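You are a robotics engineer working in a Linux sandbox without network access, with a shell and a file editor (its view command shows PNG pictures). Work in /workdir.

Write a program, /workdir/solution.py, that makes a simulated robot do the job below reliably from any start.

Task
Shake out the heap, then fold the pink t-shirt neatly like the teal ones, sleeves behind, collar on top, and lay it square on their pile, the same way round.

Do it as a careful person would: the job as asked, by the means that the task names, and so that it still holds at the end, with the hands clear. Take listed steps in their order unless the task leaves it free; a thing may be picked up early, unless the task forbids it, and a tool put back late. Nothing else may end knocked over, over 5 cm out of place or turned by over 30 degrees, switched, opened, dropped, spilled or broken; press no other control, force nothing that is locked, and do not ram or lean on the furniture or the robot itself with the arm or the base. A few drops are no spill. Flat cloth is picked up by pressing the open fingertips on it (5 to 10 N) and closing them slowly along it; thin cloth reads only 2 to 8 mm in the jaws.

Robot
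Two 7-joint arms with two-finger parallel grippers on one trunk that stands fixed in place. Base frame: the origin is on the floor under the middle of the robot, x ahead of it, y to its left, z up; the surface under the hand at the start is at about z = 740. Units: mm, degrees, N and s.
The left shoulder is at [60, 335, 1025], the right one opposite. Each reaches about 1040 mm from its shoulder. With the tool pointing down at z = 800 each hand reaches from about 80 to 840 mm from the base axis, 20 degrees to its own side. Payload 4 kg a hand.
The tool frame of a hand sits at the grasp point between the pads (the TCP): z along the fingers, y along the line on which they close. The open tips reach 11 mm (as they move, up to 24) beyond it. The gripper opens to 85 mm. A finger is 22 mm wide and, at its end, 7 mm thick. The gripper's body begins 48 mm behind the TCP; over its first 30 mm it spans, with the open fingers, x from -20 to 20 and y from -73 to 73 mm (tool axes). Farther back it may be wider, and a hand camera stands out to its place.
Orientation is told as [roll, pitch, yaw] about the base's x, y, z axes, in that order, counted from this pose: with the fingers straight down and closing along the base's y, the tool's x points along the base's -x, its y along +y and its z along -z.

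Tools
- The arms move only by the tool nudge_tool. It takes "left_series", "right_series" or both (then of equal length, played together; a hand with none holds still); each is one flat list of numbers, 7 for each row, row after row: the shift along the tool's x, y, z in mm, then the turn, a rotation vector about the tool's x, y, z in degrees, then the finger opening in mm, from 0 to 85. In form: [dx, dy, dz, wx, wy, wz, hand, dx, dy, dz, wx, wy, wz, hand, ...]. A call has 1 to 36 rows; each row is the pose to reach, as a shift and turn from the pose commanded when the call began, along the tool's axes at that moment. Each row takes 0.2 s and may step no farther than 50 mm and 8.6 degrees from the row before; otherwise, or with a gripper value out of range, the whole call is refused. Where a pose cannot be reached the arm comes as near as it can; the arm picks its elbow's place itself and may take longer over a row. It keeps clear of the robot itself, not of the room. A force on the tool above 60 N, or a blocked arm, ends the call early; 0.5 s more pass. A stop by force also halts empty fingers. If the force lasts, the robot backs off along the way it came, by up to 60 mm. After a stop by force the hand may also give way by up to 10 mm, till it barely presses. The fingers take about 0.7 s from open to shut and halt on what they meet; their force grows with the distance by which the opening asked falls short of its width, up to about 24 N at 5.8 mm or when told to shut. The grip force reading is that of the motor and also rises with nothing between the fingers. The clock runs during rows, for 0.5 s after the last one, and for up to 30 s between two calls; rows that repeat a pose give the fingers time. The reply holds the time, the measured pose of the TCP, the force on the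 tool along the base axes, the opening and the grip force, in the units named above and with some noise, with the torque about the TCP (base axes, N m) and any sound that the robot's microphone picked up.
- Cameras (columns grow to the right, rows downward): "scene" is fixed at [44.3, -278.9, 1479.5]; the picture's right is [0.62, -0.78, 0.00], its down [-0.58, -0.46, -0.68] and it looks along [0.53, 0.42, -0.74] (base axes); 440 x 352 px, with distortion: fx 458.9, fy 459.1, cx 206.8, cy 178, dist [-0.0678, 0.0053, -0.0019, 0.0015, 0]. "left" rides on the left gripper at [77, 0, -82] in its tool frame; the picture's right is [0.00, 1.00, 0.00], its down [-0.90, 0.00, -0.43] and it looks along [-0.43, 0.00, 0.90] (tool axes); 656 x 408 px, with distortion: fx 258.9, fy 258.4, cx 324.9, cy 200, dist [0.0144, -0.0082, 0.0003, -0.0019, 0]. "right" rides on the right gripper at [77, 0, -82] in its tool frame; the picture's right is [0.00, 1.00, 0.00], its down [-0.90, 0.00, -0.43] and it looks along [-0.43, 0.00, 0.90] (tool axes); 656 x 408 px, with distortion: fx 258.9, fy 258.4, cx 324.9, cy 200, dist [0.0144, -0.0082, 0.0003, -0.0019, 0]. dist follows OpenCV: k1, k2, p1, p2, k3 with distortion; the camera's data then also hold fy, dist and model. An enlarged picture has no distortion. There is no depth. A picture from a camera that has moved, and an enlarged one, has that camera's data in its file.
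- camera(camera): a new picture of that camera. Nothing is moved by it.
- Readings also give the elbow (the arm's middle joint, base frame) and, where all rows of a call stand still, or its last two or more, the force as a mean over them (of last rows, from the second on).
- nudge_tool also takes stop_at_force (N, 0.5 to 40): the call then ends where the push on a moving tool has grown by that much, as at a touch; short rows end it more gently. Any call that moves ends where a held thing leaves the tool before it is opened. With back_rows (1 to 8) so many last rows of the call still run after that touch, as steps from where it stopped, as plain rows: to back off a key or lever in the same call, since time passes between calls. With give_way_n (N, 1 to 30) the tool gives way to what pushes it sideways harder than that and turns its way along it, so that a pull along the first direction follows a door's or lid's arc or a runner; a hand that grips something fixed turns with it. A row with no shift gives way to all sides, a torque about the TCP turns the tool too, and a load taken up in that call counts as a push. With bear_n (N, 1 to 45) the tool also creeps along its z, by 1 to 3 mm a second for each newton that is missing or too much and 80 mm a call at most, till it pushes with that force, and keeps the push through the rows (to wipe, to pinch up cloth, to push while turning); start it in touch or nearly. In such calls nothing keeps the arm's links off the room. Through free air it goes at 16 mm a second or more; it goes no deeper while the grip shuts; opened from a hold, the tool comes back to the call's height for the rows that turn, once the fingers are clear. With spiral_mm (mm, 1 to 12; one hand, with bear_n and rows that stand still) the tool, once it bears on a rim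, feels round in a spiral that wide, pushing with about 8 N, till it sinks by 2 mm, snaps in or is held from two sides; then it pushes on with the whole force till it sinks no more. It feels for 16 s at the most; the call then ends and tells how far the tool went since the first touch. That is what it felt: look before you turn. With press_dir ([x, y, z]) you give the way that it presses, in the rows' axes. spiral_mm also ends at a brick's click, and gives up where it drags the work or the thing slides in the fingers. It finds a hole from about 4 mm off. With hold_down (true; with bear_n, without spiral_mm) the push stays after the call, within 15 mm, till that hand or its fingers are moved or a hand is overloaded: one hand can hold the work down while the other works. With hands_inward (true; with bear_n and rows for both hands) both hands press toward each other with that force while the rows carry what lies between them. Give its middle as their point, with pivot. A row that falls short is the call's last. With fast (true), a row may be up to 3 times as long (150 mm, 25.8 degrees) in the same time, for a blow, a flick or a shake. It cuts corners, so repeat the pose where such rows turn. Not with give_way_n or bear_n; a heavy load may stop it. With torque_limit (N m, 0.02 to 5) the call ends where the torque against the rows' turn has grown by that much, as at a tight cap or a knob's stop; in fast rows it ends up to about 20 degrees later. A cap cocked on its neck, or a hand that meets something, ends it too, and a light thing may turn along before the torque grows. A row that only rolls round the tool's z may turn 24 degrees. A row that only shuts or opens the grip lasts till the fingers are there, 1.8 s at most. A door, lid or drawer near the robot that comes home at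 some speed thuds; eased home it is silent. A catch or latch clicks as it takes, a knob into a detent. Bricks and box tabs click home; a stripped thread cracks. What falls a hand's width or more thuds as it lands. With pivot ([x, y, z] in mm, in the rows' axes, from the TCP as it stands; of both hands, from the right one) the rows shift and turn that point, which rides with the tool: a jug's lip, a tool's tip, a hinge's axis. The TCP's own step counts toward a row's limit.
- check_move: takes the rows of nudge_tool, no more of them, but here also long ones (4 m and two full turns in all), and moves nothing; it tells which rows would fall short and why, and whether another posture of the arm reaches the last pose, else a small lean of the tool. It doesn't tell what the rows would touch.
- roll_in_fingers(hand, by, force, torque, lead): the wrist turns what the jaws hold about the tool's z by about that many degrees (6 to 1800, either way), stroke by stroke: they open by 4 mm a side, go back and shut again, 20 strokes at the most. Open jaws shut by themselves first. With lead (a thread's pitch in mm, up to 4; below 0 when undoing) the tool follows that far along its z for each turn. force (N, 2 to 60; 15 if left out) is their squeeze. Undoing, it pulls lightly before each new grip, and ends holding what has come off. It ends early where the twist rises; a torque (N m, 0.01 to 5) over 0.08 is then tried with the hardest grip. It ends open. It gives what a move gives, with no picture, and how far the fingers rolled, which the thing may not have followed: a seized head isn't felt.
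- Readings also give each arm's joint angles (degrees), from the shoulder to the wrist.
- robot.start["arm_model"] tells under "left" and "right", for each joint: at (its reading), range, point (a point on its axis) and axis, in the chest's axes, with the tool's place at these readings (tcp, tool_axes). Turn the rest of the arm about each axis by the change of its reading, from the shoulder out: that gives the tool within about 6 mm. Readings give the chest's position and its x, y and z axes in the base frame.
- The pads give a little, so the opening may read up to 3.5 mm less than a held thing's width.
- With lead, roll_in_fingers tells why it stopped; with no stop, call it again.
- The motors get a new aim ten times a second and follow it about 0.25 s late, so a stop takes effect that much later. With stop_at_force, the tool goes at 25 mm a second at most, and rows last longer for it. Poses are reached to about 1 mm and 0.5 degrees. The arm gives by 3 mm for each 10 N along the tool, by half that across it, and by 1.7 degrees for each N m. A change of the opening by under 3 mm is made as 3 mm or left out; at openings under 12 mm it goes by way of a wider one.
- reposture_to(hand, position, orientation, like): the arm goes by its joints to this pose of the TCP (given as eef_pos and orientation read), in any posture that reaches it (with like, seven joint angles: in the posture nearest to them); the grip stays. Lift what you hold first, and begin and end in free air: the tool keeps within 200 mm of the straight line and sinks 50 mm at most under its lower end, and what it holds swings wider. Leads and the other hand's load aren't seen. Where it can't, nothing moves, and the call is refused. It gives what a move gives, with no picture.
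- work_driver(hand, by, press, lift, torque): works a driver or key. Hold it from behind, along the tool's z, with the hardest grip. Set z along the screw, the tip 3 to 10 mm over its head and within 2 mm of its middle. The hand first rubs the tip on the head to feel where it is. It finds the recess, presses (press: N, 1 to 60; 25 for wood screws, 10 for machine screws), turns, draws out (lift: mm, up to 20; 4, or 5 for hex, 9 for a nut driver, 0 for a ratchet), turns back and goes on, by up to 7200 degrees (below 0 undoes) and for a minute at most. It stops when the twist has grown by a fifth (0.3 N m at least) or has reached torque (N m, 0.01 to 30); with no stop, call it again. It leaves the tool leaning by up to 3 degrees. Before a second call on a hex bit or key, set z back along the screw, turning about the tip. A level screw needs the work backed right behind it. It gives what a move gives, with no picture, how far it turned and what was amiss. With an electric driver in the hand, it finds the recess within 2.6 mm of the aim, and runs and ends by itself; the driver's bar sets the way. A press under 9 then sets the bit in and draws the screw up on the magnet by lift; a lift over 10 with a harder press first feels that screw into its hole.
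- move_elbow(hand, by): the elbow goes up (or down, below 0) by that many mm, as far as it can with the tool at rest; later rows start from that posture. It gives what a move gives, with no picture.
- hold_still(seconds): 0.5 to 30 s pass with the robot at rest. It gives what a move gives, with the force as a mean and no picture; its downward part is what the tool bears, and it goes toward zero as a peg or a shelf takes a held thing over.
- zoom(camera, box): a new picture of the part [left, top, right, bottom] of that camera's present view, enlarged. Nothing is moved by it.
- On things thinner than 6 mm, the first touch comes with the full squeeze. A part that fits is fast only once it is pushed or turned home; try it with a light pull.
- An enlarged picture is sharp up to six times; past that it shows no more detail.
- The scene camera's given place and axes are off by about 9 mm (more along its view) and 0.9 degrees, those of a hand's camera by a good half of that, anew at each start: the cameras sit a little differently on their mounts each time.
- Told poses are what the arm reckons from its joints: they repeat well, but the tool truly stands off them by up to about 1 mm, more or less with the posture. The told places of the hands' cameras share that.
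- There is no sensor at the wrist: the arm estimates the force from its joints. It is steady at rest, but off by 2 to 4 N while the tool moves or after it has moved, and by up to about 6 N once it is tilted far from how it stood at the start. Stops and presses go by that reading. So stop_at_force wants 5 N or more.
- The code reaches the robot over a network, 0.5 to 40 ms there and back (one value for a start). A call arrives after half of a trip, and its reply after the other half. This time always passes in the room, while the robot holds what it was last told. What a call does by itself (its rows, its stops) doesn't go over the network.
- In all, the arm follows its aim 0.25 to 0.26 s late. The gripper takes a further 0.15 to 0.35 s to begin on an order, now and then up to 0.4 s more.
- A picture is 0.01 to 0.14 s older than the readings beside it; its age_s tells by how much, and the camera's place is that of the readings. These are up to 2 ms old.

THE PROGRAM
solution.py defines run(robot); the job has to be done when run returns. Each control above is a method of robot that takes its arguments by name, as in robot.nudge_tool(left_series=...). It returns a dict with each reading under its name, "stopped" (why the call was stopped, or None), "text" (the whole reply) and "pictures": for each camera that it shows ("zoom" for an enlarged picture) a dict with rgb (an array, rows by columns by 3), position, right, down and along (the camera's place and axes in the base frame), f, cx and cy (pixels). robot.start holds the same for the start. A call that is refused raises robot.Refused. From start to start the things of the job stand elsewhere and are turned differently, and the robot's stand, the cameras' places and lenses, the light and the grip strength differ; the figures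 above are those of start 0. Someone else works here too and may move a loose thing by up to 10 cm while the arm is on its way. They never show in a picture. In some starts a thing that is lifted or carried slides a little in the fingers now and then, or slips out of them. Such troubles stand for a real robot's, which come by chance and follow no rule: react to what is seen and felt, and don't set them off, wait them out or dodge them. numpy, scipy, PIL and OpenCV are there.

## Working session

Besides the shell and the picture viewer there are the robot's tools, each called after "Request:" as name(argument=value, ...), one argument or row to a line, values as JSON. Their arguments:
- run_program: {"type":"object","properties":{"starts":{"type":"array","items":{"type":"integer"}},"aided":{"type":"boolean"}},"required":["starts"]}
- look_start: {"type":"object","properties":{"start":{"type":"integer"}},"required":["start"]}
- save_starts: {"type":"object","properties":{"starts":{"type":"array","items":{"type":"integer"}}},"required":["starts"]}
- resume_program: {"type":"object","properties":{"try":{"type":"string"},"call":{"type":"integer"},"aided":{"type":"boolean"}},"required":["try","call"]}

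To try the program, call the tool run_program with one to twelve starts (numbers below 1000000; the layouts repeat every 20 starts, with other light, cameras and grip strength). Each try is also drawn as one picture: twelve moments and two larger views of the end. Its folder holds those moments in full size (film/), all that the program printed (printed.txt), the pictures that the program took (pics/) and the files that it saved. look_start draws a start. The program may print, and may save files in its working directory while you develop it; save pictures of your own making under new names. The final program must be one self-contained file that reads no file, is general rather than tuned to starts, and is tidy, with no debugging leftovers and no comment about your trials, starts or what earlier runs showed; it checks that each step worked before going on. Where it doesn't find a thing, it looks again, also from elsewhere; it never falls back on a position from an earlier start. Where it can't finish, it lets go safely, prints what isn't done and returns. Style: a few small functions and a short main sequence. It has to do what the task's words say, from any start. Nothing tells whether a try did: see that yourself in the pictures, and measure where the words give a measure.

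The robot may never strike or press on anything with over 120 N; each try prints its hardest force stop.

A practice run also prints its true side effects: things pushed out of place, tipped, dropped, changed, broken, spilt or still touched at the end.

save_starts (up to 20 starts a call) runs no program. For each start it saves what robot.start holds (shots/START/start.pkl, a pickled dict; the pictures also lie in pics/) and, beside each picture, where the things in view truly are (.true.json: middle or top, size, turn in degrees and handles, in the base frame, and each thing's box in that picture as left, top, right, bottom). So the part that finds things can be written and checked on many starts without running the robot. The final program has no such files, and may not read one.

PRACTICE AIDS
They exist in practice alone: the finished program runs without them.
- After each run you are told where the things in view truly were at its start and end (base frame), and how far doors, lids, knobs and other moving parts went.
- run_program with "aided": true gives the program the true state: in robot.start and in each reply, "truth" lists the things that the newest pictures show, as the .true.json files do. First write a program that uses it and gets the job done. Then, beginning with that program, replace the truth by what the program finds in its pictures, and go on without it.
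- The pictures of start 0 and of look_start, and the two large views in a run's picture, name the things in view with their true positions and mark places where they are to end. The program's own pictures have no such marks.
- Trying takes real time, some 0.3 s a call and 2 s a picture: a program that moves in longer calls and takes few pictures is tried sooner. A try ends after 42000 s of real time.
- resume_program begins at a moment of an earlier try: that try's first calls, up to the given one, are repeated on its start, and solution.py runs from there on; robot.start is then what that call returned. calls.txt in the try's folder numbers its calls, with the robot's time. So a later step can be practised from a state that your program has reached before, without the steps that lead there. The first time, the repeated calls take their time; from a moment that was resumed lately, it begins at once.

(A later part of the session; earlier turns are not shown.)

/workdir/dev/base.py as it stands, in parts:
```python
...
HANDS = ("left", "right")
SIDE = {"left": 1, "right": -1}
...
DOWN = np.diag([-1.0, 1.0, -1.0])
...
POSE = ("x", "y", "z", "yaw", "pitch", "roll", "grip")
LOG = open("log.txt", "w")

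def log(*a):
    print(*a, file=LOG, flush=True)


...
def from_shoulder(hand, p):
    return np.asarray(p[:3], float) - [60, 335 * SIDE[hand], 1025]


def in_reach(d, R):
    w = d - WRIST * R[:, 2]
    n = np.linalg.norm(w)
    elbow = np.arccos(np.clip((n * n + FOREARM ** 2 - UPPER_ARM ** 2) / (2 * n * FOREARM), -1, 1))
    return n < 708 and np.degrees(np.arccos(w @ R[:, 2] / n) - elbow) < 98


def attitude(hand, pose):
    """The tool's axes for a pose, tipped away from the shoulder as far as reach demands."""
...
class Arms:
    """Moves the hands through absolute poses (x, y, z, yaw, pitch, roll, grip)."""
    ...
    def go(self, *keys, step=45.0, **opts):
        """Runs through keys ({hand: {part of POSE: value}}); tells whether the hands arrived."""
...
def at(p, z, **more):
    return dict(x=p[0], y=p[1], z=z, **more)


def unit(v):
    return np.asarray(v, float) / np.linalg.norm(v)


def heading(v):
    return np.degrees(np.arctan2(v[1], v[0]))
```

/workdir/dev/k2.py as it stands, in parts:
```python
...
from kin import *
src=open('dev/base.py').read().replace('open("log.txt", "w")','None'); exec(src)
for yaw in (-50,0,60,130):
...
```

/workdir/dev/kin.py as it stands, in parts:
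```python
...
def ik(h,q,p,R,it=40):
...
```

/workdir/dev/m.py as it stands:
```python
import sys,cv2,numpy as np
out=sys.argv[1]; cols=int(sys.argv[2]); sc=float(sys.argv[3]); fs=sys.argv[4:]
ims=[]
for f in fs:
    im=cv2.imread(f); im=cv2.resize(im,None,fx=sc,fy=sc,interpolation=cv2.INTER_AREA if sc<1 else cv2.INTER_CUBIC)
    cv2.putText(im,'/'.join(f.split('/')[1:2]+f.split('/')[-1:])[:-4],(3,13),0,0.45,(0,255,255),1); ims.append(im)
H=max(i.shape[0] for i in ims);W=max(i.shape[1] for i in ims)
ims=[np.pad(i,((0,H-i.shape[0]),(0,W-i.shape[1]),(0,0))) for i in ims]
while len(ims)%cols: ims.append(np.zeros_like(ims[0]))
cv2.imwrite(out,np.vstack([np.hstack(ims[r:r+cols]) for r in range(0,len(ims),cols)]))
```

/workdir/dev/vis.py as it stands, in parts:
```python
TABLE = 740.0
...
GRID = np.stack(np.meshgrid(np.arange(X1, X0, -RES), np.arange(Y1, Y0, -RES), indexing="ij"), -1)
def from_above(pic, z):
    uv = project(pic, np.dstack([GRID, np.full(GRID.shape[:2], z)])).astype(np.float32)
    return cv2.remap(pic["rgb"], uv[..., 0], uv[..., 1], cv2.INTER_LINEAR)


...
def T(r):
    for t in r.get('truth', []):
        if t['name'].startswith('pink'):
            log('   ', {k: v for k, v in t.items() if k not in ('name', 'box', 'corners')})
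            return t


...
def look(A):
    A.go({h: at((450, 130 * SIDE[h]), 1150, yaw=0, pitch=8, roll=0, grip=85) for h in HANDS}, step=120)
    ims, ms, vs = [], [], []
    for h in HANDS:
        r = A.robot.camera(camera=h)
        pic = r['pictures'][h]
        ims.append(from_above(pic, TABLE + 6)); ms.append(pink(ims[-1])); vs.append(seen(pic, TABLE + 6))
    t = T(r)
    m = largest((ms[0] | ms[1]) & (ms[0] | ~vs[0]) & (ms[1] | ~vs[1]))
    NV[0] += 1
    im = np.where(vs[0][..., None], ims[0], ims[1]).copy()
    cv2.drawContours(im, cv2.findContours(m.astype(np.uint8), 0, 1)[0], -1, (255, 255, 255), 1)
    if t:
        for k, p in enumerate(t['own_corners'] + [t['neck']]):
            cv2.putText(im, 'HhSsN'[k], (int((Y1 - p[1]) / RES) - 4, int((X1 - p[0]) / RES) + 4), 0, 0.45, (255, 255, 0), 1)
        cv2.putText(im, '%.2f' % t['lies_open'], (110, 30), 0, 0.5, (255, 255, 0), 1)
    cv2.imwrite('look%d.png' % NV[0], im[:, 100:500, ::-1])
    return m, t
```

```bash
cd /workdir; cat > dev/k3.py <<'E'
import sys; sys.path.insert(0,'dev')
from kin import *
src=open('dev/base.py').read().replace('open("log.txt", "w")','None'); exec(src)
for h in HANDS:
    pose=np.array([540,120*SIDE[h],1170,180*SIDE[h],0,0,85.])
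    R=attitude(h,pose); print(Rot.from_matrix(R@DOWN).as_euler('xyz',degrees=True))
    q0=[24*SIDE[h]*(1 if h=='left' else -1),20,0,60,0,90,-20]
    print(ik(h,q0,pose[:3],R,200))
    pose=np.array([450,300*SIDE[h],1080,180*SIDE[h],0,0,85.])
    print(ik(h,[5,20,0,80,0,90,-10],pose[:3],attitude(h,pose),200))
E
python3 dev/k3.py
cat > dev/t1.py <<'E'

def run(robot):
    for h in ('right', 'left'):
        t=time.time()
        r = robot.reposture_to(hand=h, position=[450, 280 * SIDE[h], 1080], orientation=[0, 0, 180], like=[8, 15, 0, 85, 0, 80, -8])
        log(h, time.time()-t, r['clock'], r[h + '_joint angles'], r[h + '_orientation'], r[h+'_elbow'])
    robot.start.update(r)
    A = Arms(robot)
    A.go({h: at((540, 120 * SIDE[h]), 1170, yaw=180 * SIDE[h], pitch=0, roll=0, grip=85) for h in HANDS}, step=120)
    for h in HANDS:
        pic = robot.camera(camera=h)['pictures'][h]
        cv2.imwrite(h + '.png', from_above(pic, 746)[..., ::-1])
    log(A.read['text'])
    h = 'right'
    A.go({h: at((400, -300), 900, grip=50)}, step=120)
    for d in (0.5, 1, 2, 4):
        log('shift', d)
        A.go(*[{h: dict(grip=g, x=400 + d * (i % 2 == 0))} for i, g in enumerate((40, 30, 20, 10, 0, 0))])
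        A.go({h: dict(grip=50, z=910)}, {h: dict(z=900)})
    for d in (0.5, 1, 2):
        log('turn', d)
        A.go(*[{h: dict(grip=g, yaw=-180 + d * (i % 2 == 0))} for i, g in enumerate((40, 30, 20, 10, 0, 0))])
        A.go({h: dict(grip=50, z=910)}, {h: dict(z=900)})
    A.go({h: dict(grip=0)})
    A.go({h: dict(z=775)})
    A.go({h: dict(z=750)}, step=5, stop_at_force=6)
    log(robot.hold_still(seconds=0.5)['text'])
    for z in (770, 765, 764, 763, 762):
        A.go({h: dict(z=z)})
    for w in (30, 50, 70):
        A.go({h: dict(z=780, grip=w)}, {h: dict(z=775)})
        A.go({h: dict(z=740)}, step=5, stop_at_force=6)
    A.go({h: dict(z=900)})
E
cat dev/base.py dev/vis.py dev/t1.py > solution.py
```

```text
[   2.56336377    5.70205018 -179.87232097]
(array([ 23.96187315,  26.02009425,   1.06528581,  50.20106061,
        -0.59189894,  97.52997261, -23.13992627]), np.float64(0.0005327351658672851), np.float64(0.0001234615330601137))
(array([ 3.44758314, 11.04474157, -0.93635974, 87.7899964 ,  0.18106826,
       81.16367542, -4.39329203]), np.float64(2.6998347799172025e-05), np.float64(8.214668157860816e-06))
[ -2.56336377   5.70205018 179.87232097]
(array([ 23.96112212,  26.04496466,   1.0654908 ,  50.17849619,
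        -0.58993454,  97.53564904, -23.14312208]), np.float64(0.0005384336320650189), np.float64(0.00012475913627496327))
(array([ 3.44981813, 11.06210718, -0.93246263, 87.78105268,  0.18028067,
       81.16313828, -4.39857203]), np.float64(2.6783980278385596e-05), np.float64(8.171253665515466e-06))
```

Request:
run_program(
  starts=[12,3],
)

```text
start 12: the program ran to its end; ended at 62 s after 36 calls; force stops 0; side effects: none; picture: runs/006_start12/film.png
truly, at the start (base frame, mm): pink t-shirt middle [500.0, -94.0, 768.0], its own corners (two of the hem, then the upper outer ends) [[563.0, -113.0, 742.0], [535.0, -26.0, 742.0], [506.0, 2.0, 741.0], [542.0, -177.0, 741.0]], the middle of its top edge [401.0, -71.0, 742.0], 20% lying open; folded teal t-shirt middle [484.0, 264.0, 779.0], turned -79.0 degrees; folded teal t-shirt middle [495.0, 276.0, 758.0], turned -82.0 degrees; ironing pad middle [488.0, 270.0, 744.0], turned -81.0 degrees
truly, at the end (base frame, mm): pink t-shirt middle [500.0, -94.0, 768.0], its own corners (two of the hem, then the upper outer ends) [[563.0, -113.0, 742.0], [535.0, -26.0, 742.0], [506.0, 2.0, 741.0], [542.0, -177.0, 741.0]], the middle of its top edge [401.0, -71.0, 742.0], 20% lying open; washing tub middle [741.0, -437.0, 780.0], turned 170.0 degrees; folded teal t-shirt middle [484.0, 264.0, 779.0], turned -79.0 degrees; folded teal t-shirt middle [495.0, 276.0, 758.0], turned -82.0 degrees

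start 3: the program ran to its end; ended at 59 s after 36 calls; force stops 0; side effects: none; picture: runs/006_start3/film.png
truly, at the start (base frame, mm): pink t-shirt middle [435.0, -149.0, 768.0], its own corners (two of the hem, then the upper outer ends) [[412.0, -211.0, 742.0], [501.0, -189.0, 742.0], [531.0, -162.0, 741.0], [349.0, -186.0, 741.0]], the middle of its top edge [465.0, -52.0, 742.0], 21% lying open; folded teal t-shirt middle [447.0, 236.0, 779.0], turned -98.0 degrees; folded teal t-shirt middle [457.0, 232.0, 758.0], turned -101.0 degrees; washing tub middle [653.0, -472.0, 780.0], turned -176.0 degrees; ironing pad middle [452.0, 240.0, 744.0], turned -99.0 degrees
truly, at the end (base frame, mm): pink t-shirt middle [435.0, -149.0, 768.0], its own corners (two of the hem, then the upper outer ends) [[412.0, -211.0, 742.0], [501.0, -189.0, 742.0], [531.0, -162.0, 741.0], [349.0, -186.0, 741.0]], the middle of its top edge [465.0, -52.0, 742.0], 21% lying open; washing tub middle [653.0, -472.0, 780.0], turned -176.0 degrees; folded teal t-shirt middle [447.0, 236.0, 779.0], turned -98.0 degrees; folded teal t-shirt middle [457.0, 232.0, 758.0], turned -101.0 degrees
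```

```bash
cd /workdir; head -2 runs/006_start3/log.txt; grep -E "rows|shift|turn |elbow|^(left|right) [0-9]" runs/006_start12/log.txt | grep -v "rows 2 " | sed 's/stopped in row.*got//' | cut -c1-150; python3 dev/m.py view/a.png 2 1 runs/006_start12/{left,right}.png runs/006_start3/{left,right}.png
```

```text
right 4.185463190078735 7.8 [6.3, 11.4, -1.0, 87.3, 0.2, 81.3, -7.6] [0.0, -0.1, 179.7] [143.1, -325.9, 1437.0]
left 4.685455322265625 15.3 [4.7, 11.4, -2.9, 87.5, 0.5, 81.2, -7.4] [0.1, 0.0, 179.8] [143.2, 328.9, 1437.1]
right 5.240605354309082 8.2 [5.6, 11.4, -1.8, 87.3, 0.3, 81.4, -7.4] [0.0, -0.2, -179.9] [142.9, -327.1, 1437.0]
left 5.1349897384643555 16.6 [4.7, 11.5, -3.0, 87.3, 0.5, 81.4, -7.9] [0.1, -0.2, -179.8] [144.0, 328.9, 1437.1]
left_elbow: [238.0, 268.1, 1401.0]
right_elbow: [234.1, -268.0, 1403.0]
left joints allow a turn about the tool's z of: [220.0, -160.0]
right joints allow a turn about the tool's z of: [160.0, -220.0]
  rows 3 real 2 dt 2.7 clock 20.5  ('r', [401.2, -299.2, 899.7], 50.0, [0.3, -0.6, -1.3])
shift 0.5
  rows 6 real 2 dt 3.7 clock 24.2  ('r', [400.9, -300.1, 899.4], 0.0, [0.7, -0.1, -0.9])
shift 1
  rows 6 real 1 dt 1.7 clock 27.3  ('r', [400.9, -299.9, 899.3], 0.0, [1.2, -0.7, 0.9])
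shift 2
  rows 6 real 1 dt 1.7 clock 30.0  ('r', [400.4, -299.7, 899.0], 0.0, [-0.5, 0.9, -0.6])
shift 4
  rows 6 real 1 dt 1.8 clock 33.2  ('r', [400.8, -299.8, 899.1], 0.0, [0.3, -1.5, 0.1])
turn 0.5
  rows 6 real 1 dt 1.8 clock 36.4  ('r', [400.2, -299.6, 899.0], 0.0, [1.4, -0.8, 0.2])
turn 1
  rows 6 real 1 dt 1.7 clock 39.0  ('r', [400.1, -299.6, 899.2], 0.0, [1.9, -0.4, 0.4])
turn 2
  rows 6 real 1 dt 1.7 clock 42.2  ('r', [400.2, -299.9, 899.0], 0.0, [1.8, -0.6, -0.9])
  rows 1 real 1 dt 1.4 clock 44.6  ('r', [400.1, -299.7, 899.5], 0.0, [-0.2, 0.7, -2.3])
  rows 3 real 1 dt 1.1 clock 45.7  ('r', [401.5, -299.2, 774.4], 0.0, [1.2, 0.5, 1.1])
  rows 5 real 1 dt 1.3 clock 47.0  ('r', [401.3, -299.4, 763.9], 0.0, [1.7, -2.6, 1.0])
left_elbow: [236.1, 269.0, 1402.0]
right_elbow: [300.0, -317.0, 1369.9]
  rows 1 real 1 dt 1.8 clock 48.8  ('r', [400.8, -299.4, 769.5], 0.0, [1.4, -1.1, -2.7])
  rows 1 real 1 dt 0.8 clock 49.6  ('r', [401.4, -299.5, 764.7], 0.0, [0.6, -0.2, -0.7])
  rows 1 real 1 dt 0.7 clock 50.3  ('r', [401.6, -299.7, 763.6], 0.0, [0.9, -0.3, 1.2])
  rows 1 real 1 dt 0.7 clock 51.0  ('r', [401.6, -299.7, 763.6], 0.0, [0.4, -0.4, 3.6])
  rows 1 real 1 dt 0.8 clock 51.8  ('r', [401.6, -299.7, 763.6], 0.0, [0.0, -0.5, 6.3])
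  rows 7 real 1 dt 1.4 clock 54.1  ('r', [401.6, -299.4, 763.2], 30.0, [1.5, 0.4, 1.7])
  rows 7 real 1 dt 1.5 clock 57.0  ('r', [401.4, -299.8, 760.8], 50.0, [2.2, -0.9, 0.9])
  rows 7 real 1 dt 1.7 clock 60.1  ('r', [401.4, -299.3, 755.9], 69.9, [1.4, -0.4, 2.0])
  rows 4 real 1 dt 1.5 clock 61.6  ('r', [400.1, -300.0, 900.5], 69.9, [2.0, -1.8, -3.0])
```

View /workdir/view/a.png

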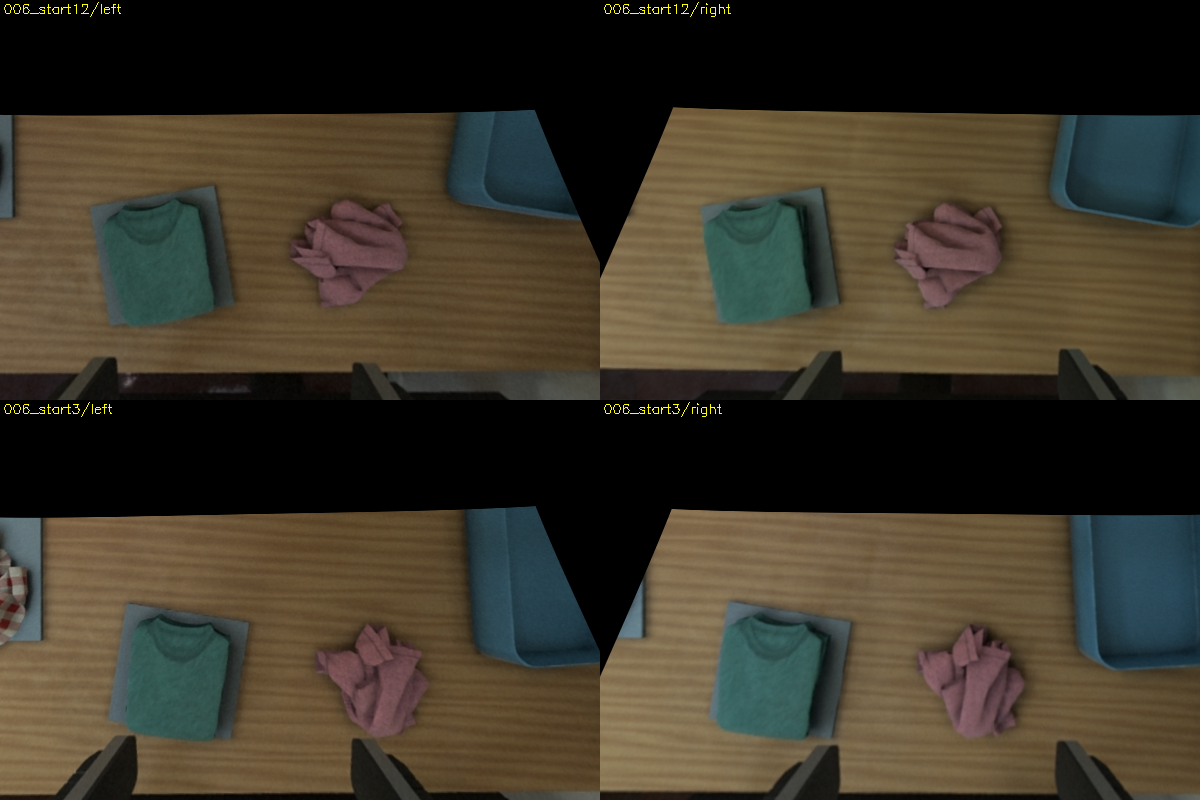

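```bash
cd /workdir; for s in 0 1 2 5 7 9 10 11; do grep -B4 "^width" runs/005_start$s/log.txt | sed 's/stopped in row.*got/STOP/; s/\.[0-9]\b//g; s/.*own_corners//' | grep -v NOT | cut -c1-150; done
python3 - <<'E'
s=open('/workdir/dev/vis.py').read()
s=s.replace("A.go({h: at((450, 130 * SIDE[h]), 1150, yaw=0, pitch=8, roll=0, grip=85) for h in HANDS}, step=120)","A.go({h: at((560, 120 * SIDE[h]), 1180, yaw=180 * SIDE[h], pitch=18, roll=0, grip=85) for h in HANDS}, step=120)")
open('/workdir/dev/vis.py','w').write(s)
E
cat > dev/act.py <<'E'

def tip_length(w):
    return np.interp(w, (0, 30, 50, 70, 85), (23.7, 23.3, 20.9, 16, 11))


def home(robot):
    for h in ('right', 'left'):
        r = robot.reposture_to(hand=h, position=[450, 280 * SIDE[h], 1080], orientation=[0, 0, 180], like=[8, 15, 0, 85, 0, 80, -8])
    robot.start.update(r)
    return Arms(robot)


def yaw_for(h, p, across):
    """A yaw whose jaws close across the given direction, or level ones where the hand has to lean."""
    d = from_shoulder(h, [*p, TABLE + 24])
    if not in_reach(d * [1.01, 1.01, 1], DOWN):
        return heading(d) + 180 * SIDE[h]
    return (heading(across) - 90) % 180 + 90 - 360 * (h == 'right')


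def pinch(A, spots, w=50, z0=None, press=1.5):
    z0 = TABLE if z0 is None else z0
    park = {h: at((430, 330 * SIDE[h]), 1100, pitch=0) for h in HANDS if h not in spots}
    A.go({**park, **{h: at(p, 920, yaw=y, pitch=0, roll=0, grip=w) for h, (p, y) in spots.items()}}, {h: at(p, 850) for h, (p, y) in spots.items()}, step=120)
    keys = [{h: dict(z=z0 + tip_length(w) + 15) for h in spots}, {h: dict(z=z0 + tip_length(w) - press) for h in spots}]
    gs = [w * .8, w * .6, w * .4, w * .2, 0, 0, 0]
    for i, g in enumerate(gs):
        keys.append({h: dict(grip=g, z=z0 + tip_length(([w] + gs)[i]) - press, yaw=y + 0.7 * (i % 2 == 0)) for h, (p, y) in spots.items()})
    A.go(*keys)


def release(A, hands, w=45):
    A.go({h: dict(grip=w, z=A.pose[h][2] + 2) for h in hands}, {h: dict(z=A.pose[h][2] + 4) for h in hands}, {h: dict(z=A.pose[h][2] + 6) for h in hands},
         {h: dict(z=A.pose[h][2] + 30) for h in hands}, {h: dict(z=A.pose[h][2] + 120) for h in hands})


def near(m, p, r=35):
    """grasp spot and outward direction for the tip of the mask nearest to p"""
    P = GRID[m]; p = P[np.argmin(np.linalg.norm(P - p[:2], axis=1))]
    D = np.linalg.norm(P - p, axis=1)
    return P[D < r].mean(0), unit(p - P[D < 70].mean(0))


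def both(c, z, a, w, **k):
    e = np.array([-np.sin(np.radians(a)), np.cos(np.radians(a))])
    return {h: at(np.array(c) + SIDE[h] * e * w / 2, z, **{n: (v[h] if isinstance(v, dict) else v) for n, v in k.items()}) for h in HANDS}


def hang_and_lay(A, h, yc, x_end):
    A.go({h: dict(z=900)}, {h: at((620, yc), 1330, yaw=180 * SIDE[h])}, *[{h: at((620 + dx, yc), 1330 + dz)} for dx, dz in ((-70, -70), (0, 0), (-70, -70), (0, 0))],
         {h: at((760, yc), 1290)}, step=120)
    A.go({h: at((750, yc), 1170)}, {h: at((560, yc), 930)}, {h: at((x_end, yc), 785)}, step=90)
    release(A, [h])
E
cat > dev/t1.py <<'E'

def two(A, m, a, b):
    (p, d), (q, e) = near(m, np.array(a)), near(m, np.array(b))
    if (p - q) @ [0.3, 1] < 0: p, d, q, e = q, e, p, d
    log('two', p, q)
    pinch(A, {'left': (p, yaw_for('left', p, d)), 'right': (q, yaw_for('right', q, e))})
    return (p + q) / 2, heading(p - q) - 90, np.linalg.norm(p - q)


def run(robot):
    A = home(robot)
    m, t = look(A)
    yc = t['centre'][1] + 20
    p, d = near(m, np.array(t['own_corners'][2]) + 0.3 * (np.array(t['own_corners'][2]) - t['centre']))
    h = 'left' if p[1] > 0 else 'right'
    pinch(A, {h: (p, yaw_for(h, p, d))})
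    hang_and_lay(A, h, yc, 290)
    m, t = look(A)
    c, a0, w = two(A, m, *t['own_corners'][2:])
    Y = {'left': 90, 'right': -90} if int(robot.start['clock'] * 10) % 2 else {'left': 180, 'right': -180}
    log(Y)
    A.go(both(c, 900, a0, w * .95), both((520, yc), 1100, a0 / 2, w * .95), both((560, yc), 1220, 0, w, yaw=Y), step=100)
    T(A.robot.camera(camera='scene'))
    A.go(both((560, yc), 1220, 0, w + 160), stop_at_force=5)
    T(A.robot.camera(camera='scene'))
    w = np.linalg.norm(A.pose['left'][:2] - A.pose['right'][:2]) - 10; log('width', w)
    A.go(*[both((560 + dx, yc), 1220 + dz, 0, w) for dx, dz in ((70, 0), (-60, 0), (70, 0), (-60, 0), (70, 0), (190, 0))], step=140)
    T(A.robot.camera(camera='scene'))
    A.go(both((740, yc), 1100, 0, w), both((560, yc - 20), 900, 3, w), both((330, yc - 50), 785, 6, w), step=70)
    release(A, HANDS)
    m, t = look(A)
    c, a0, w = two(A, m, *t['own_corners'][:2])
    A.go(both(c, 900, a0, w * .95), both((520, yc), 1220, 0, w, yaw=Y), step=100)
    A.go(both((520, yc), 1220, 0, w + 160), stop_at_force=5)
    T(A.robot.camera(camera='scene'))
    w = np.linalg.norm(A.pose['left'][:2] - A.pose['right'][:2]) - 10; log('width', w)
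    A.go(*[both((520 + dx, yc), 1220 + dz, 0, w) for dx, dz in ((70, 0), (-60, 0), (70, 0), (-60, 0), (-190, 0))], step=140)
    T(A.robot.camera(camera='scene'))
    A.go(both((330, yc - 40), 1110, 0, w), both((500, yc - 20), 900, 3, w), both((720, yc), 785, 6, w), step=70)
    release(A, HANDS)
    m, t = look(A)
E
cat dev/base.py dev/vis.py dev/act.py dev/t1.py > solution.py
```

```text
': [[513, -187, 1173], [497, -108, 947], [458, 228, 951], [521, 106, 1031]], 'lies_open': 0.16, 'neck': [505, 241, 1139]}
  rows 2 real 62 dt 1 clock 77 STOP ('l', [499, 247, 1170], 3, [1, -4, 0]) ('r', [499, -186, 1170], 6, [1, 3, 1])
': [[512, -203, 1173], [462, -106, 963], [468, 225, 955], [535, 78, 1034]], 'lies_open': 0.17, 'neck': [504, 254, 1138]}
width 423.70093382421953
': [[501, -118, 1171], [493, -129, 1142], [502, 148, 976], [477, 138, 1020]], 'lies_open': 0.19, 'neck': [513, 181, 1133]}
  rows 2 real 100 dt 1 clock 78 STOP ('l', [498, 207, 1171], 6, [1, -5, -1]) ('r', [498, -146, 1171], 5, [-2, 3, -0])
': [[500, -132, 1172], [492, -143, 1143], [508, 139, 978], [485, 129, 1021]], 'lies_open': 0.18, 'neck': [508, 184, 1141]}
width 343.90050861788825
': [[508, 185, 1153], [536, 83, 946], [554, -140, 1046], [446, 114, 908]], 'lies_open': 0.21, 'neck': [477, -113, 1013]}
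  rows 2 real 79 dt 2 clock 87 STOP ('l', [499, 243, 1170], 4, [1, -3, 0]) ('r', [499, -185, 1170], 2, [1, 4, -2])
': [[508, 213, 1153], [540, 84, 976], [545, -158, 1049], [453, 112, 937]], 'lies_open': 0.22, 'neck': [482, -110, 1027]}
width 418.50010501749006
': [[546, 190, 1126], [523, 142, 1098], [506, -206, 1146], [498, 201, 1155]], 'lies_open': 0.19, 'neck': [546, 42, 1162]}
  rows 2 real 78 dt 1 clock 76 STOP ('l', [497, 227, 1171], 3, [0, -5, 2]) ('r', [499, -167, 1171], 7, [0, 6, 1])
': [[541, 188, 1133], [523, 136, 1099], [507, -208, 1146], [497, 203, 1156]], 'lies_open': 0.18, 'neck': [545, 42, 1156]}
width 385.4079033099869
': [[498, 241, 1164], [508, 89, 971], [537, -169, 1176], [491, 133, 906]], 'lies_open': 0.16, 'neck': [480, -98, 1028]}
  rows 2 real 65 dt 1 clock 78 STOP ('l', [498, 261, 1170], 4, [1, -4, 0]) ('r', [499, -202, 1171], 5, [-2, 5, -1])
': [[498, 253, 1164], [515, 89, 983], [537, -181, 1177], [480, 134, 920]], 'lies_open': 0.15, 'neck': [477, -99, 1037]}
width 454.2005277894458
': [[508, -91, 1149], [484, -128, 1104], [493, -90, 1177], [501, 154, 1150]], 'lies_open': 0.18, 'neck': [461, -6, 1132]}
  rows 2 real 103 dt 1 clock 75 STOP ('l', [499, 180, 1171], 4, [1, -3, 0]) ('r', [499, -119, 1170], 11, [-1, 3, 1])
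': [[506, -98, 1148], [483, -136, 1102], [492, -98, 1177], [500, 162, 1150]], 'lies_open': 0.16, 'neck': [467, -14, 1123]}
width 289.3002672902247
': [[518, 225, 1119], [496, 47, 957], [481, -221, 1160], [509, 147, 902]], 'lies_open': 0.18, 'neck': [554, -60, 1050]}
  rows 2 real 78 dt 1 clock 73 STOP ('l', [499, 248, 1170], 5, [-0, -3, 1]) ('r', [499, -188, 1170], 6, [-2, 5, -1])
': [[521, 235, 1127], [488, 44, 975], [480, -239, 1160], [507, 144, 921]], 'lies_open': 0.19, 'neck': [545, -75, 1054]}
width 426
': [[471, -166, 1034], [452, -53, 1012], [501, 191, 1151], [512, -122, 1000]], 'lies_open': 0.17, 'neck': [501, 88, 991]}
  rows 2 real 83 dt 1 clock 79 STOP ('l', [499, 221, 1169], 5, [-0, -5, 0]) ('r', [498, -161, 1171], 6, [-0, 3, -2])
': [[485, -191, 1034], [457, -44, 1019], [501, 204, 1151], [507, -130, 997]], 'lies_open': 0.16, 'neck': [497, 91, 998]}
width 373.20032620027877
```

Request:
run_program(
  starts=[0,1,4,5],
  aided=true,
)

```text
start 0: the program ran to its end; ended at 84 s after 38 calls; force stops 0; side effects: none; picture: runs/007_start0/film.png
truly, at the start (base frame, mm): pink t-shirt middle [443.0, 0.0, 768.0], its own corners (two of the hem, then the upper outer ends) [[466.0, -62.0, 742.0], [518.0, 13.0, 742.0], [522.0, 54.0, 741.0], [403.0, -85.0, 741.0]], the middle of its top edge [401.0, 92.0, 742.0], 20% lying open; folded teal t-shirt middle [403.0, 333.0, 779.0], turned -85.0 degrees; folded teal t-shirt middle [415.0, 340.0, 758.0], turned -87.0 degrees; ironing pad middle [408.0, 338.0, 744.0], turned -86.0 degrees; washing tub middle [635.0, -333.0, 780.0], turned 172.0 degrees
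truly, at the end (base frame, mm): pink t-shirt middle [535.0, 8.0, 749.0], its own corners (two of the hem, then the upper outer ends) [[755.0, 124.0, 757.0], [757.0, -23.0, 751.0], [515.0, -170.0, 746.0], [426.0, 128.0, 741.0]], the middle of its top edge [347.0, -8.0, 742.0], 67% lying open

start 1: the program ran to its end; ended at 83 s after 38 calls; force stops 0; side effects: none; picture: runs/007_start1/film.png
truly, at the start (base frame, mm): pink t-shirt middle [440.0, -101.0, 768.0], its own corners (two of the hem, then the upper outer ends) [[450.0, -165.0, 742.0], [517.0, -103.0, 742.0], [530.0, -64.0, 741.0], [384.0, -175.0, 741.0]], the middle of its top edge [418.0, -1.0, 742.0], 21% lying open; folded teal t-shirt middle [417.0, 257.0, 779.0], turned -84.0 degrees; folded teal t-shirt middle [429.0, 265.0, 758.0], turned -87.0 degrees; ironing pad middle [421.0, 262.0, 744.0], turned -86.0 degrees; washing tub middle [674.0, -431.0, 780.0], turned 176.0 degrees
truly, at the end (base frame, mm): pink t-shirt middle [666.0, -116.0, 754.0], its own corners (two of the hem, then the upper outer ends) [[731.0, 12.0, 782.0], [726.0, -126.0, 755.0], [549.0, -246.0, 749.0], [736.0, -1.0, 791.0]], the middle of its top edge [717.0, -156.0, 741.0], 32% lying open; folded teal t-shirt middle [417.0, 257.0, 779.0], turned -84.0 degrees

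start 4: the program ran to its end; ended at 81 s after 38 calls; force stops 0; side effects: none; picture: runs/007_start4/film.png
truly, at the start (base frame, mm): pink t-shirt middle [430.0, -37.0, 768.0], its own corners (two of the hem, then the upper outer ends) [[365.0, -27.0, 742.0], [405.0, -110.0, 742.0], [438.0, -133.0, 741.0], [375.0, 39.0, 741.0]], the middle of its top edge [531.0, -45.0, 742.0], 20% lying open; washing tub middle [634.0, -388.0, 780.0], turned -172.0 degrees; folded teal t-shirt middle [416.0, 388.0, 779.0], turned -95.0 degrees; folded teal t-shirt middle [425.0, 386.0, 758.0], turned -98.0 degrees; ironing pad middle [421.0, 392.0, 744.0], turned -96.0 degrees
truly, at the end (base frame, mm): pink t-shirt middle [534.0, -10.0, 749.0], its own corners (two of the hem, then the upper outer ends) [[631.0, 154.0, 742.0], [683.0, -23.0, 749.0], [455.0, -253.0, 741.0], [447.0, 201.0, 743.0]], the middle of its top edge [404.0, -15.0, 747.0], 67% lying open

start 5: the program ran to its end; ended at 80 s after 38 calls; force stops 0; side effects: none; picture: runs/007_start5/film.png
truly, at the start (base frame, mm): pink t-shirt middle [489.0, 21.0, 768.0], its own corners (two of the hem, then the upper outer ends) [[479.0, 86.0, 742.0], [412.0, 22.0, 742.0], [401.0, -17.0, 741.0], [545.0, 96.0, 741.0]], the middle of its top edge [513.0, -78.0, 742.0], 20% lying open; folded teal t-shirt middle [419.0, 442.0, 779.0], turned -78.0 degrees; folded teal t-shirt middle [430.0, 454.0, 758.0], turned -81.0 degrees; ironing pad middle [423.0, 447.0, 744.0], turned -79.0 degrees
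truly, at the end (base frame, mm): pink t-shirt middle [544.0, 28.0, 749.0], its own corners (two of the hem, then the upper outer ends) [[627.0, 213.0, 742.0], [687.0, -2.0, 761.0], [472.0, -227.0, 742.0], [438.0, 232.0, 749.0]], the middle of its top edge [389.0, 11.0, 742.0], 69% lying open
```

```bash
cd /workdir; python3 dev/looks.py 007 0.9 2,3,4 1; cp view/a.png view/b.png; python3 dev/m.py view/a.png 5 0.7 $(for s in 0 1 4 5; do ls runs/007_start$s/pics/*scene.png | tail -5; done); for s in 0 4; do sed 's/stopped in row.*got/STOP/; s/\.[0-9]\b//g; s/.*own_corners//' runs/007_start$s/log.txt | cut -c1-140 | tail -n +4; done | head -44
```

```text
  rows 10 real 81 dt 4 clock 23  ('l', [510, 53, 766], 4, [1, 2, 6])
  rows 12 real 100 dt 4 clock 27  ('l', [761, 22, 1290], 4, [0, 2, -0])
  rows 10 real 89 dt 3 clock 31  ('l', [292, 17, 786], 4, [1, -0, 1])
  rows 6 real 28 dt 1 clock 33  ('l', [291, 18, 906], 44, [0, -0, 1])
  rows 4 real 4 dt 2 clock 35  ('l', [560, 120, 1180], 85, [1, 0, 0]) ('r', [560, -122, 1181], 85, [0, -0, 0])
': [[380, -124, 742], [260, -36, 770], [228, 12, 764], [646, 38, 743]], 'lies_open': 0.47, 'neck': [464, 64, 762]}
two [624.86885246  30.62295082] [233.09114583  15.84114583]
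  rows 5 real 2 dt 2 clock 38  ('l', [625, 29, 850], 50, [0, 0, -0]) ('r', [236, 17, 851], 50, [-1, -0, -1])
  rows 10 real 77 dt 3 clock 41  ('l', [626, 27, 766], 4, [-1, -1, 4]) ('r', [236, 19, 768], 8, [-0, -2, 13])
{'left': 180, 'right': -180}
  rows 8 real 76 dt 3 clock 45  ('l', [561, 216, 1219], 4, [3, -0, -1]) ('r', [560, -177, 1220], 8, [-0, -0, -2])
': [[590, -69, 1034], [613, -201, 1181], [549, -180, 1221], [585, 219, 1208]], 'lies_open': 0.19, 'neck': [553, 31, 1216]}
  rows 2 real 39 dt 1 clock 46 STOP ('l', [561, 231, 1218], 3, [0, -3, -1]) ('r', [560, -191, 1220], 8, [0, 3, -1])
  NOT ARRIVED
': [[575, -63, 1041], [606, -207, 1166], [549, -195, 1221], [586, 234, 1208]], 'lies_open': 0.17, 'neck': [587, 28, 1215]}
width 413.00057919582093
  rows 6 real 86 dt 3 clock 50  ('l', [747, 226, 1221], 3, [0, -1, -1]) ('r', [749, -188, 1221], 8, [-1, 2, 0])
': [[756, -67, 1043], [807, -201, 1179], [738, -192, 1217], [775, 228, 1218]], 'lies_open': 0.17, 'neck': [768, 28, 1216]}
  rows 10 real 181 dt 7 clock 57  ('l', [307, 179, 785], 3, [0, -3, 1]) ('r', [351, -236, 785], 8, [1, 1, -0])
  rows 6 real 40 dt 3 clock 60  ('l', [308, 178, 905], 45, [0, 0, 0]) ('r', [351, -236, 904], 45, [0, -0, -0])
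  rows 4 real 2 dt 1 clock 62  ('l', [559, 122, 1179], 84, [0, 1, -0]) ('r', [559, -121, 1178], 85, [0, -1, -0])
': [[477, -66, 753], [439, -191, 747], [396, -222, 768], [331, 201, 753]], 'lies_open': 0.32, 'neck': [330, 22, 766]}
two [450.02807018 -67.43157895] [ 418.41496599 -181.73469388]
  rows 4 real 2 dt 1 clock 64  ('l', [448, -60, 847], 50, [0, 11, 2]) ('r', [416, -191, 846], 49, [-1, -12, -0])
  NOT ARRIVED
  rows 10 real 58 dt 3 clock 68  ('l', [448, -65, 766], 4, [0, 2, 10]) ('r', [418, -185, 767], 3, [1, -1, 8])
  rows 6 real 61 dt 3 clock 71  ('l', [519, 80, 1217], 4, [1, 2, -2]) ('r', [515, -25, 1221], 3, [-0, -3, 4])
  NOT ARRIVED
  rows 3 real 58 dt 2 clock 73 STOP ('l', [518, 117, 1220], 4, [1, -1, -0]) ('r', [517, -70, 1220], 3, [2, 3, 0])
  NOT ARRIVED
': [[542, 121, 1222], [536, -56, 1183], [530, -58, 938], [543, 136, 878]], 'lies_open': 0.13, 'neck': [469, 22, 827]}
width 178.2068011523494
  rows 5 real 65 dt 3 clock 77  ('l', [330, 109, 1218], 4, [0, -0, -0]) ('r', [332, -69, 1220], 3, [0, 1, 2])
': [[355, 113, 1219], [350, -55, 1182], [315, -86, 937], [347, 162, 877]], 'lies_open': 0.15, 'neck': [274, 13, 815]}
  rows 10 real 45 dt 2 clock 80  ('l', [712, 111, 785], 4, [0, -2, 0]) ('r', [732, -71, 785], 3, [0, -1, 2])
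  rows 6 real 14 dt 2 clock 82  ('l', [712, 112, 905], 44, [1, 0, -0]) ('r', [730, -71, 905], 44, [0, -2, -1])
  rows 3 real 1 dt 1 clock 83  ('l', [560, 122, 1178], 85, [3, 2, -2]) ('r', [560, -121, 1179], 84, [0, -0, -1])
': [[755, 124, 757], [757, -23, 751], [515, -170, 746], [426, 128, 741]], 'lies_open': 0.67, 'neck': [347, -8, 742]}
  rows 10 real 84 dt 3 clock 23  ('r', [445, -114, 768], 7, [-1, -2, 15])
  rows 14 real 95 dt 4 clock 28  ('r', [760, -18, 1290], 6, [3, -1, -1])
  rows 10 real 76 dt 3 clock 31  ('r', [289, -16, 786], 6, [1, -1, 2])
  rows 6 real 30 dt 1 clock 32  ('r', [290, -16, 906], 44, [0, -2, 0])
  rows 4 real 14 dt 2 clock 35  ('l', [559, 120, 1180], 85, [0, -3, 1]) ('r', [560, -119, 1180], 85, [1, -2, 1])
': [[432, -110, 774], [301, 0, 779], [256, 33, 760], [645, -21, 748]], 'lies_open': 0.38, 'neck': [435, 17, 762]}
```

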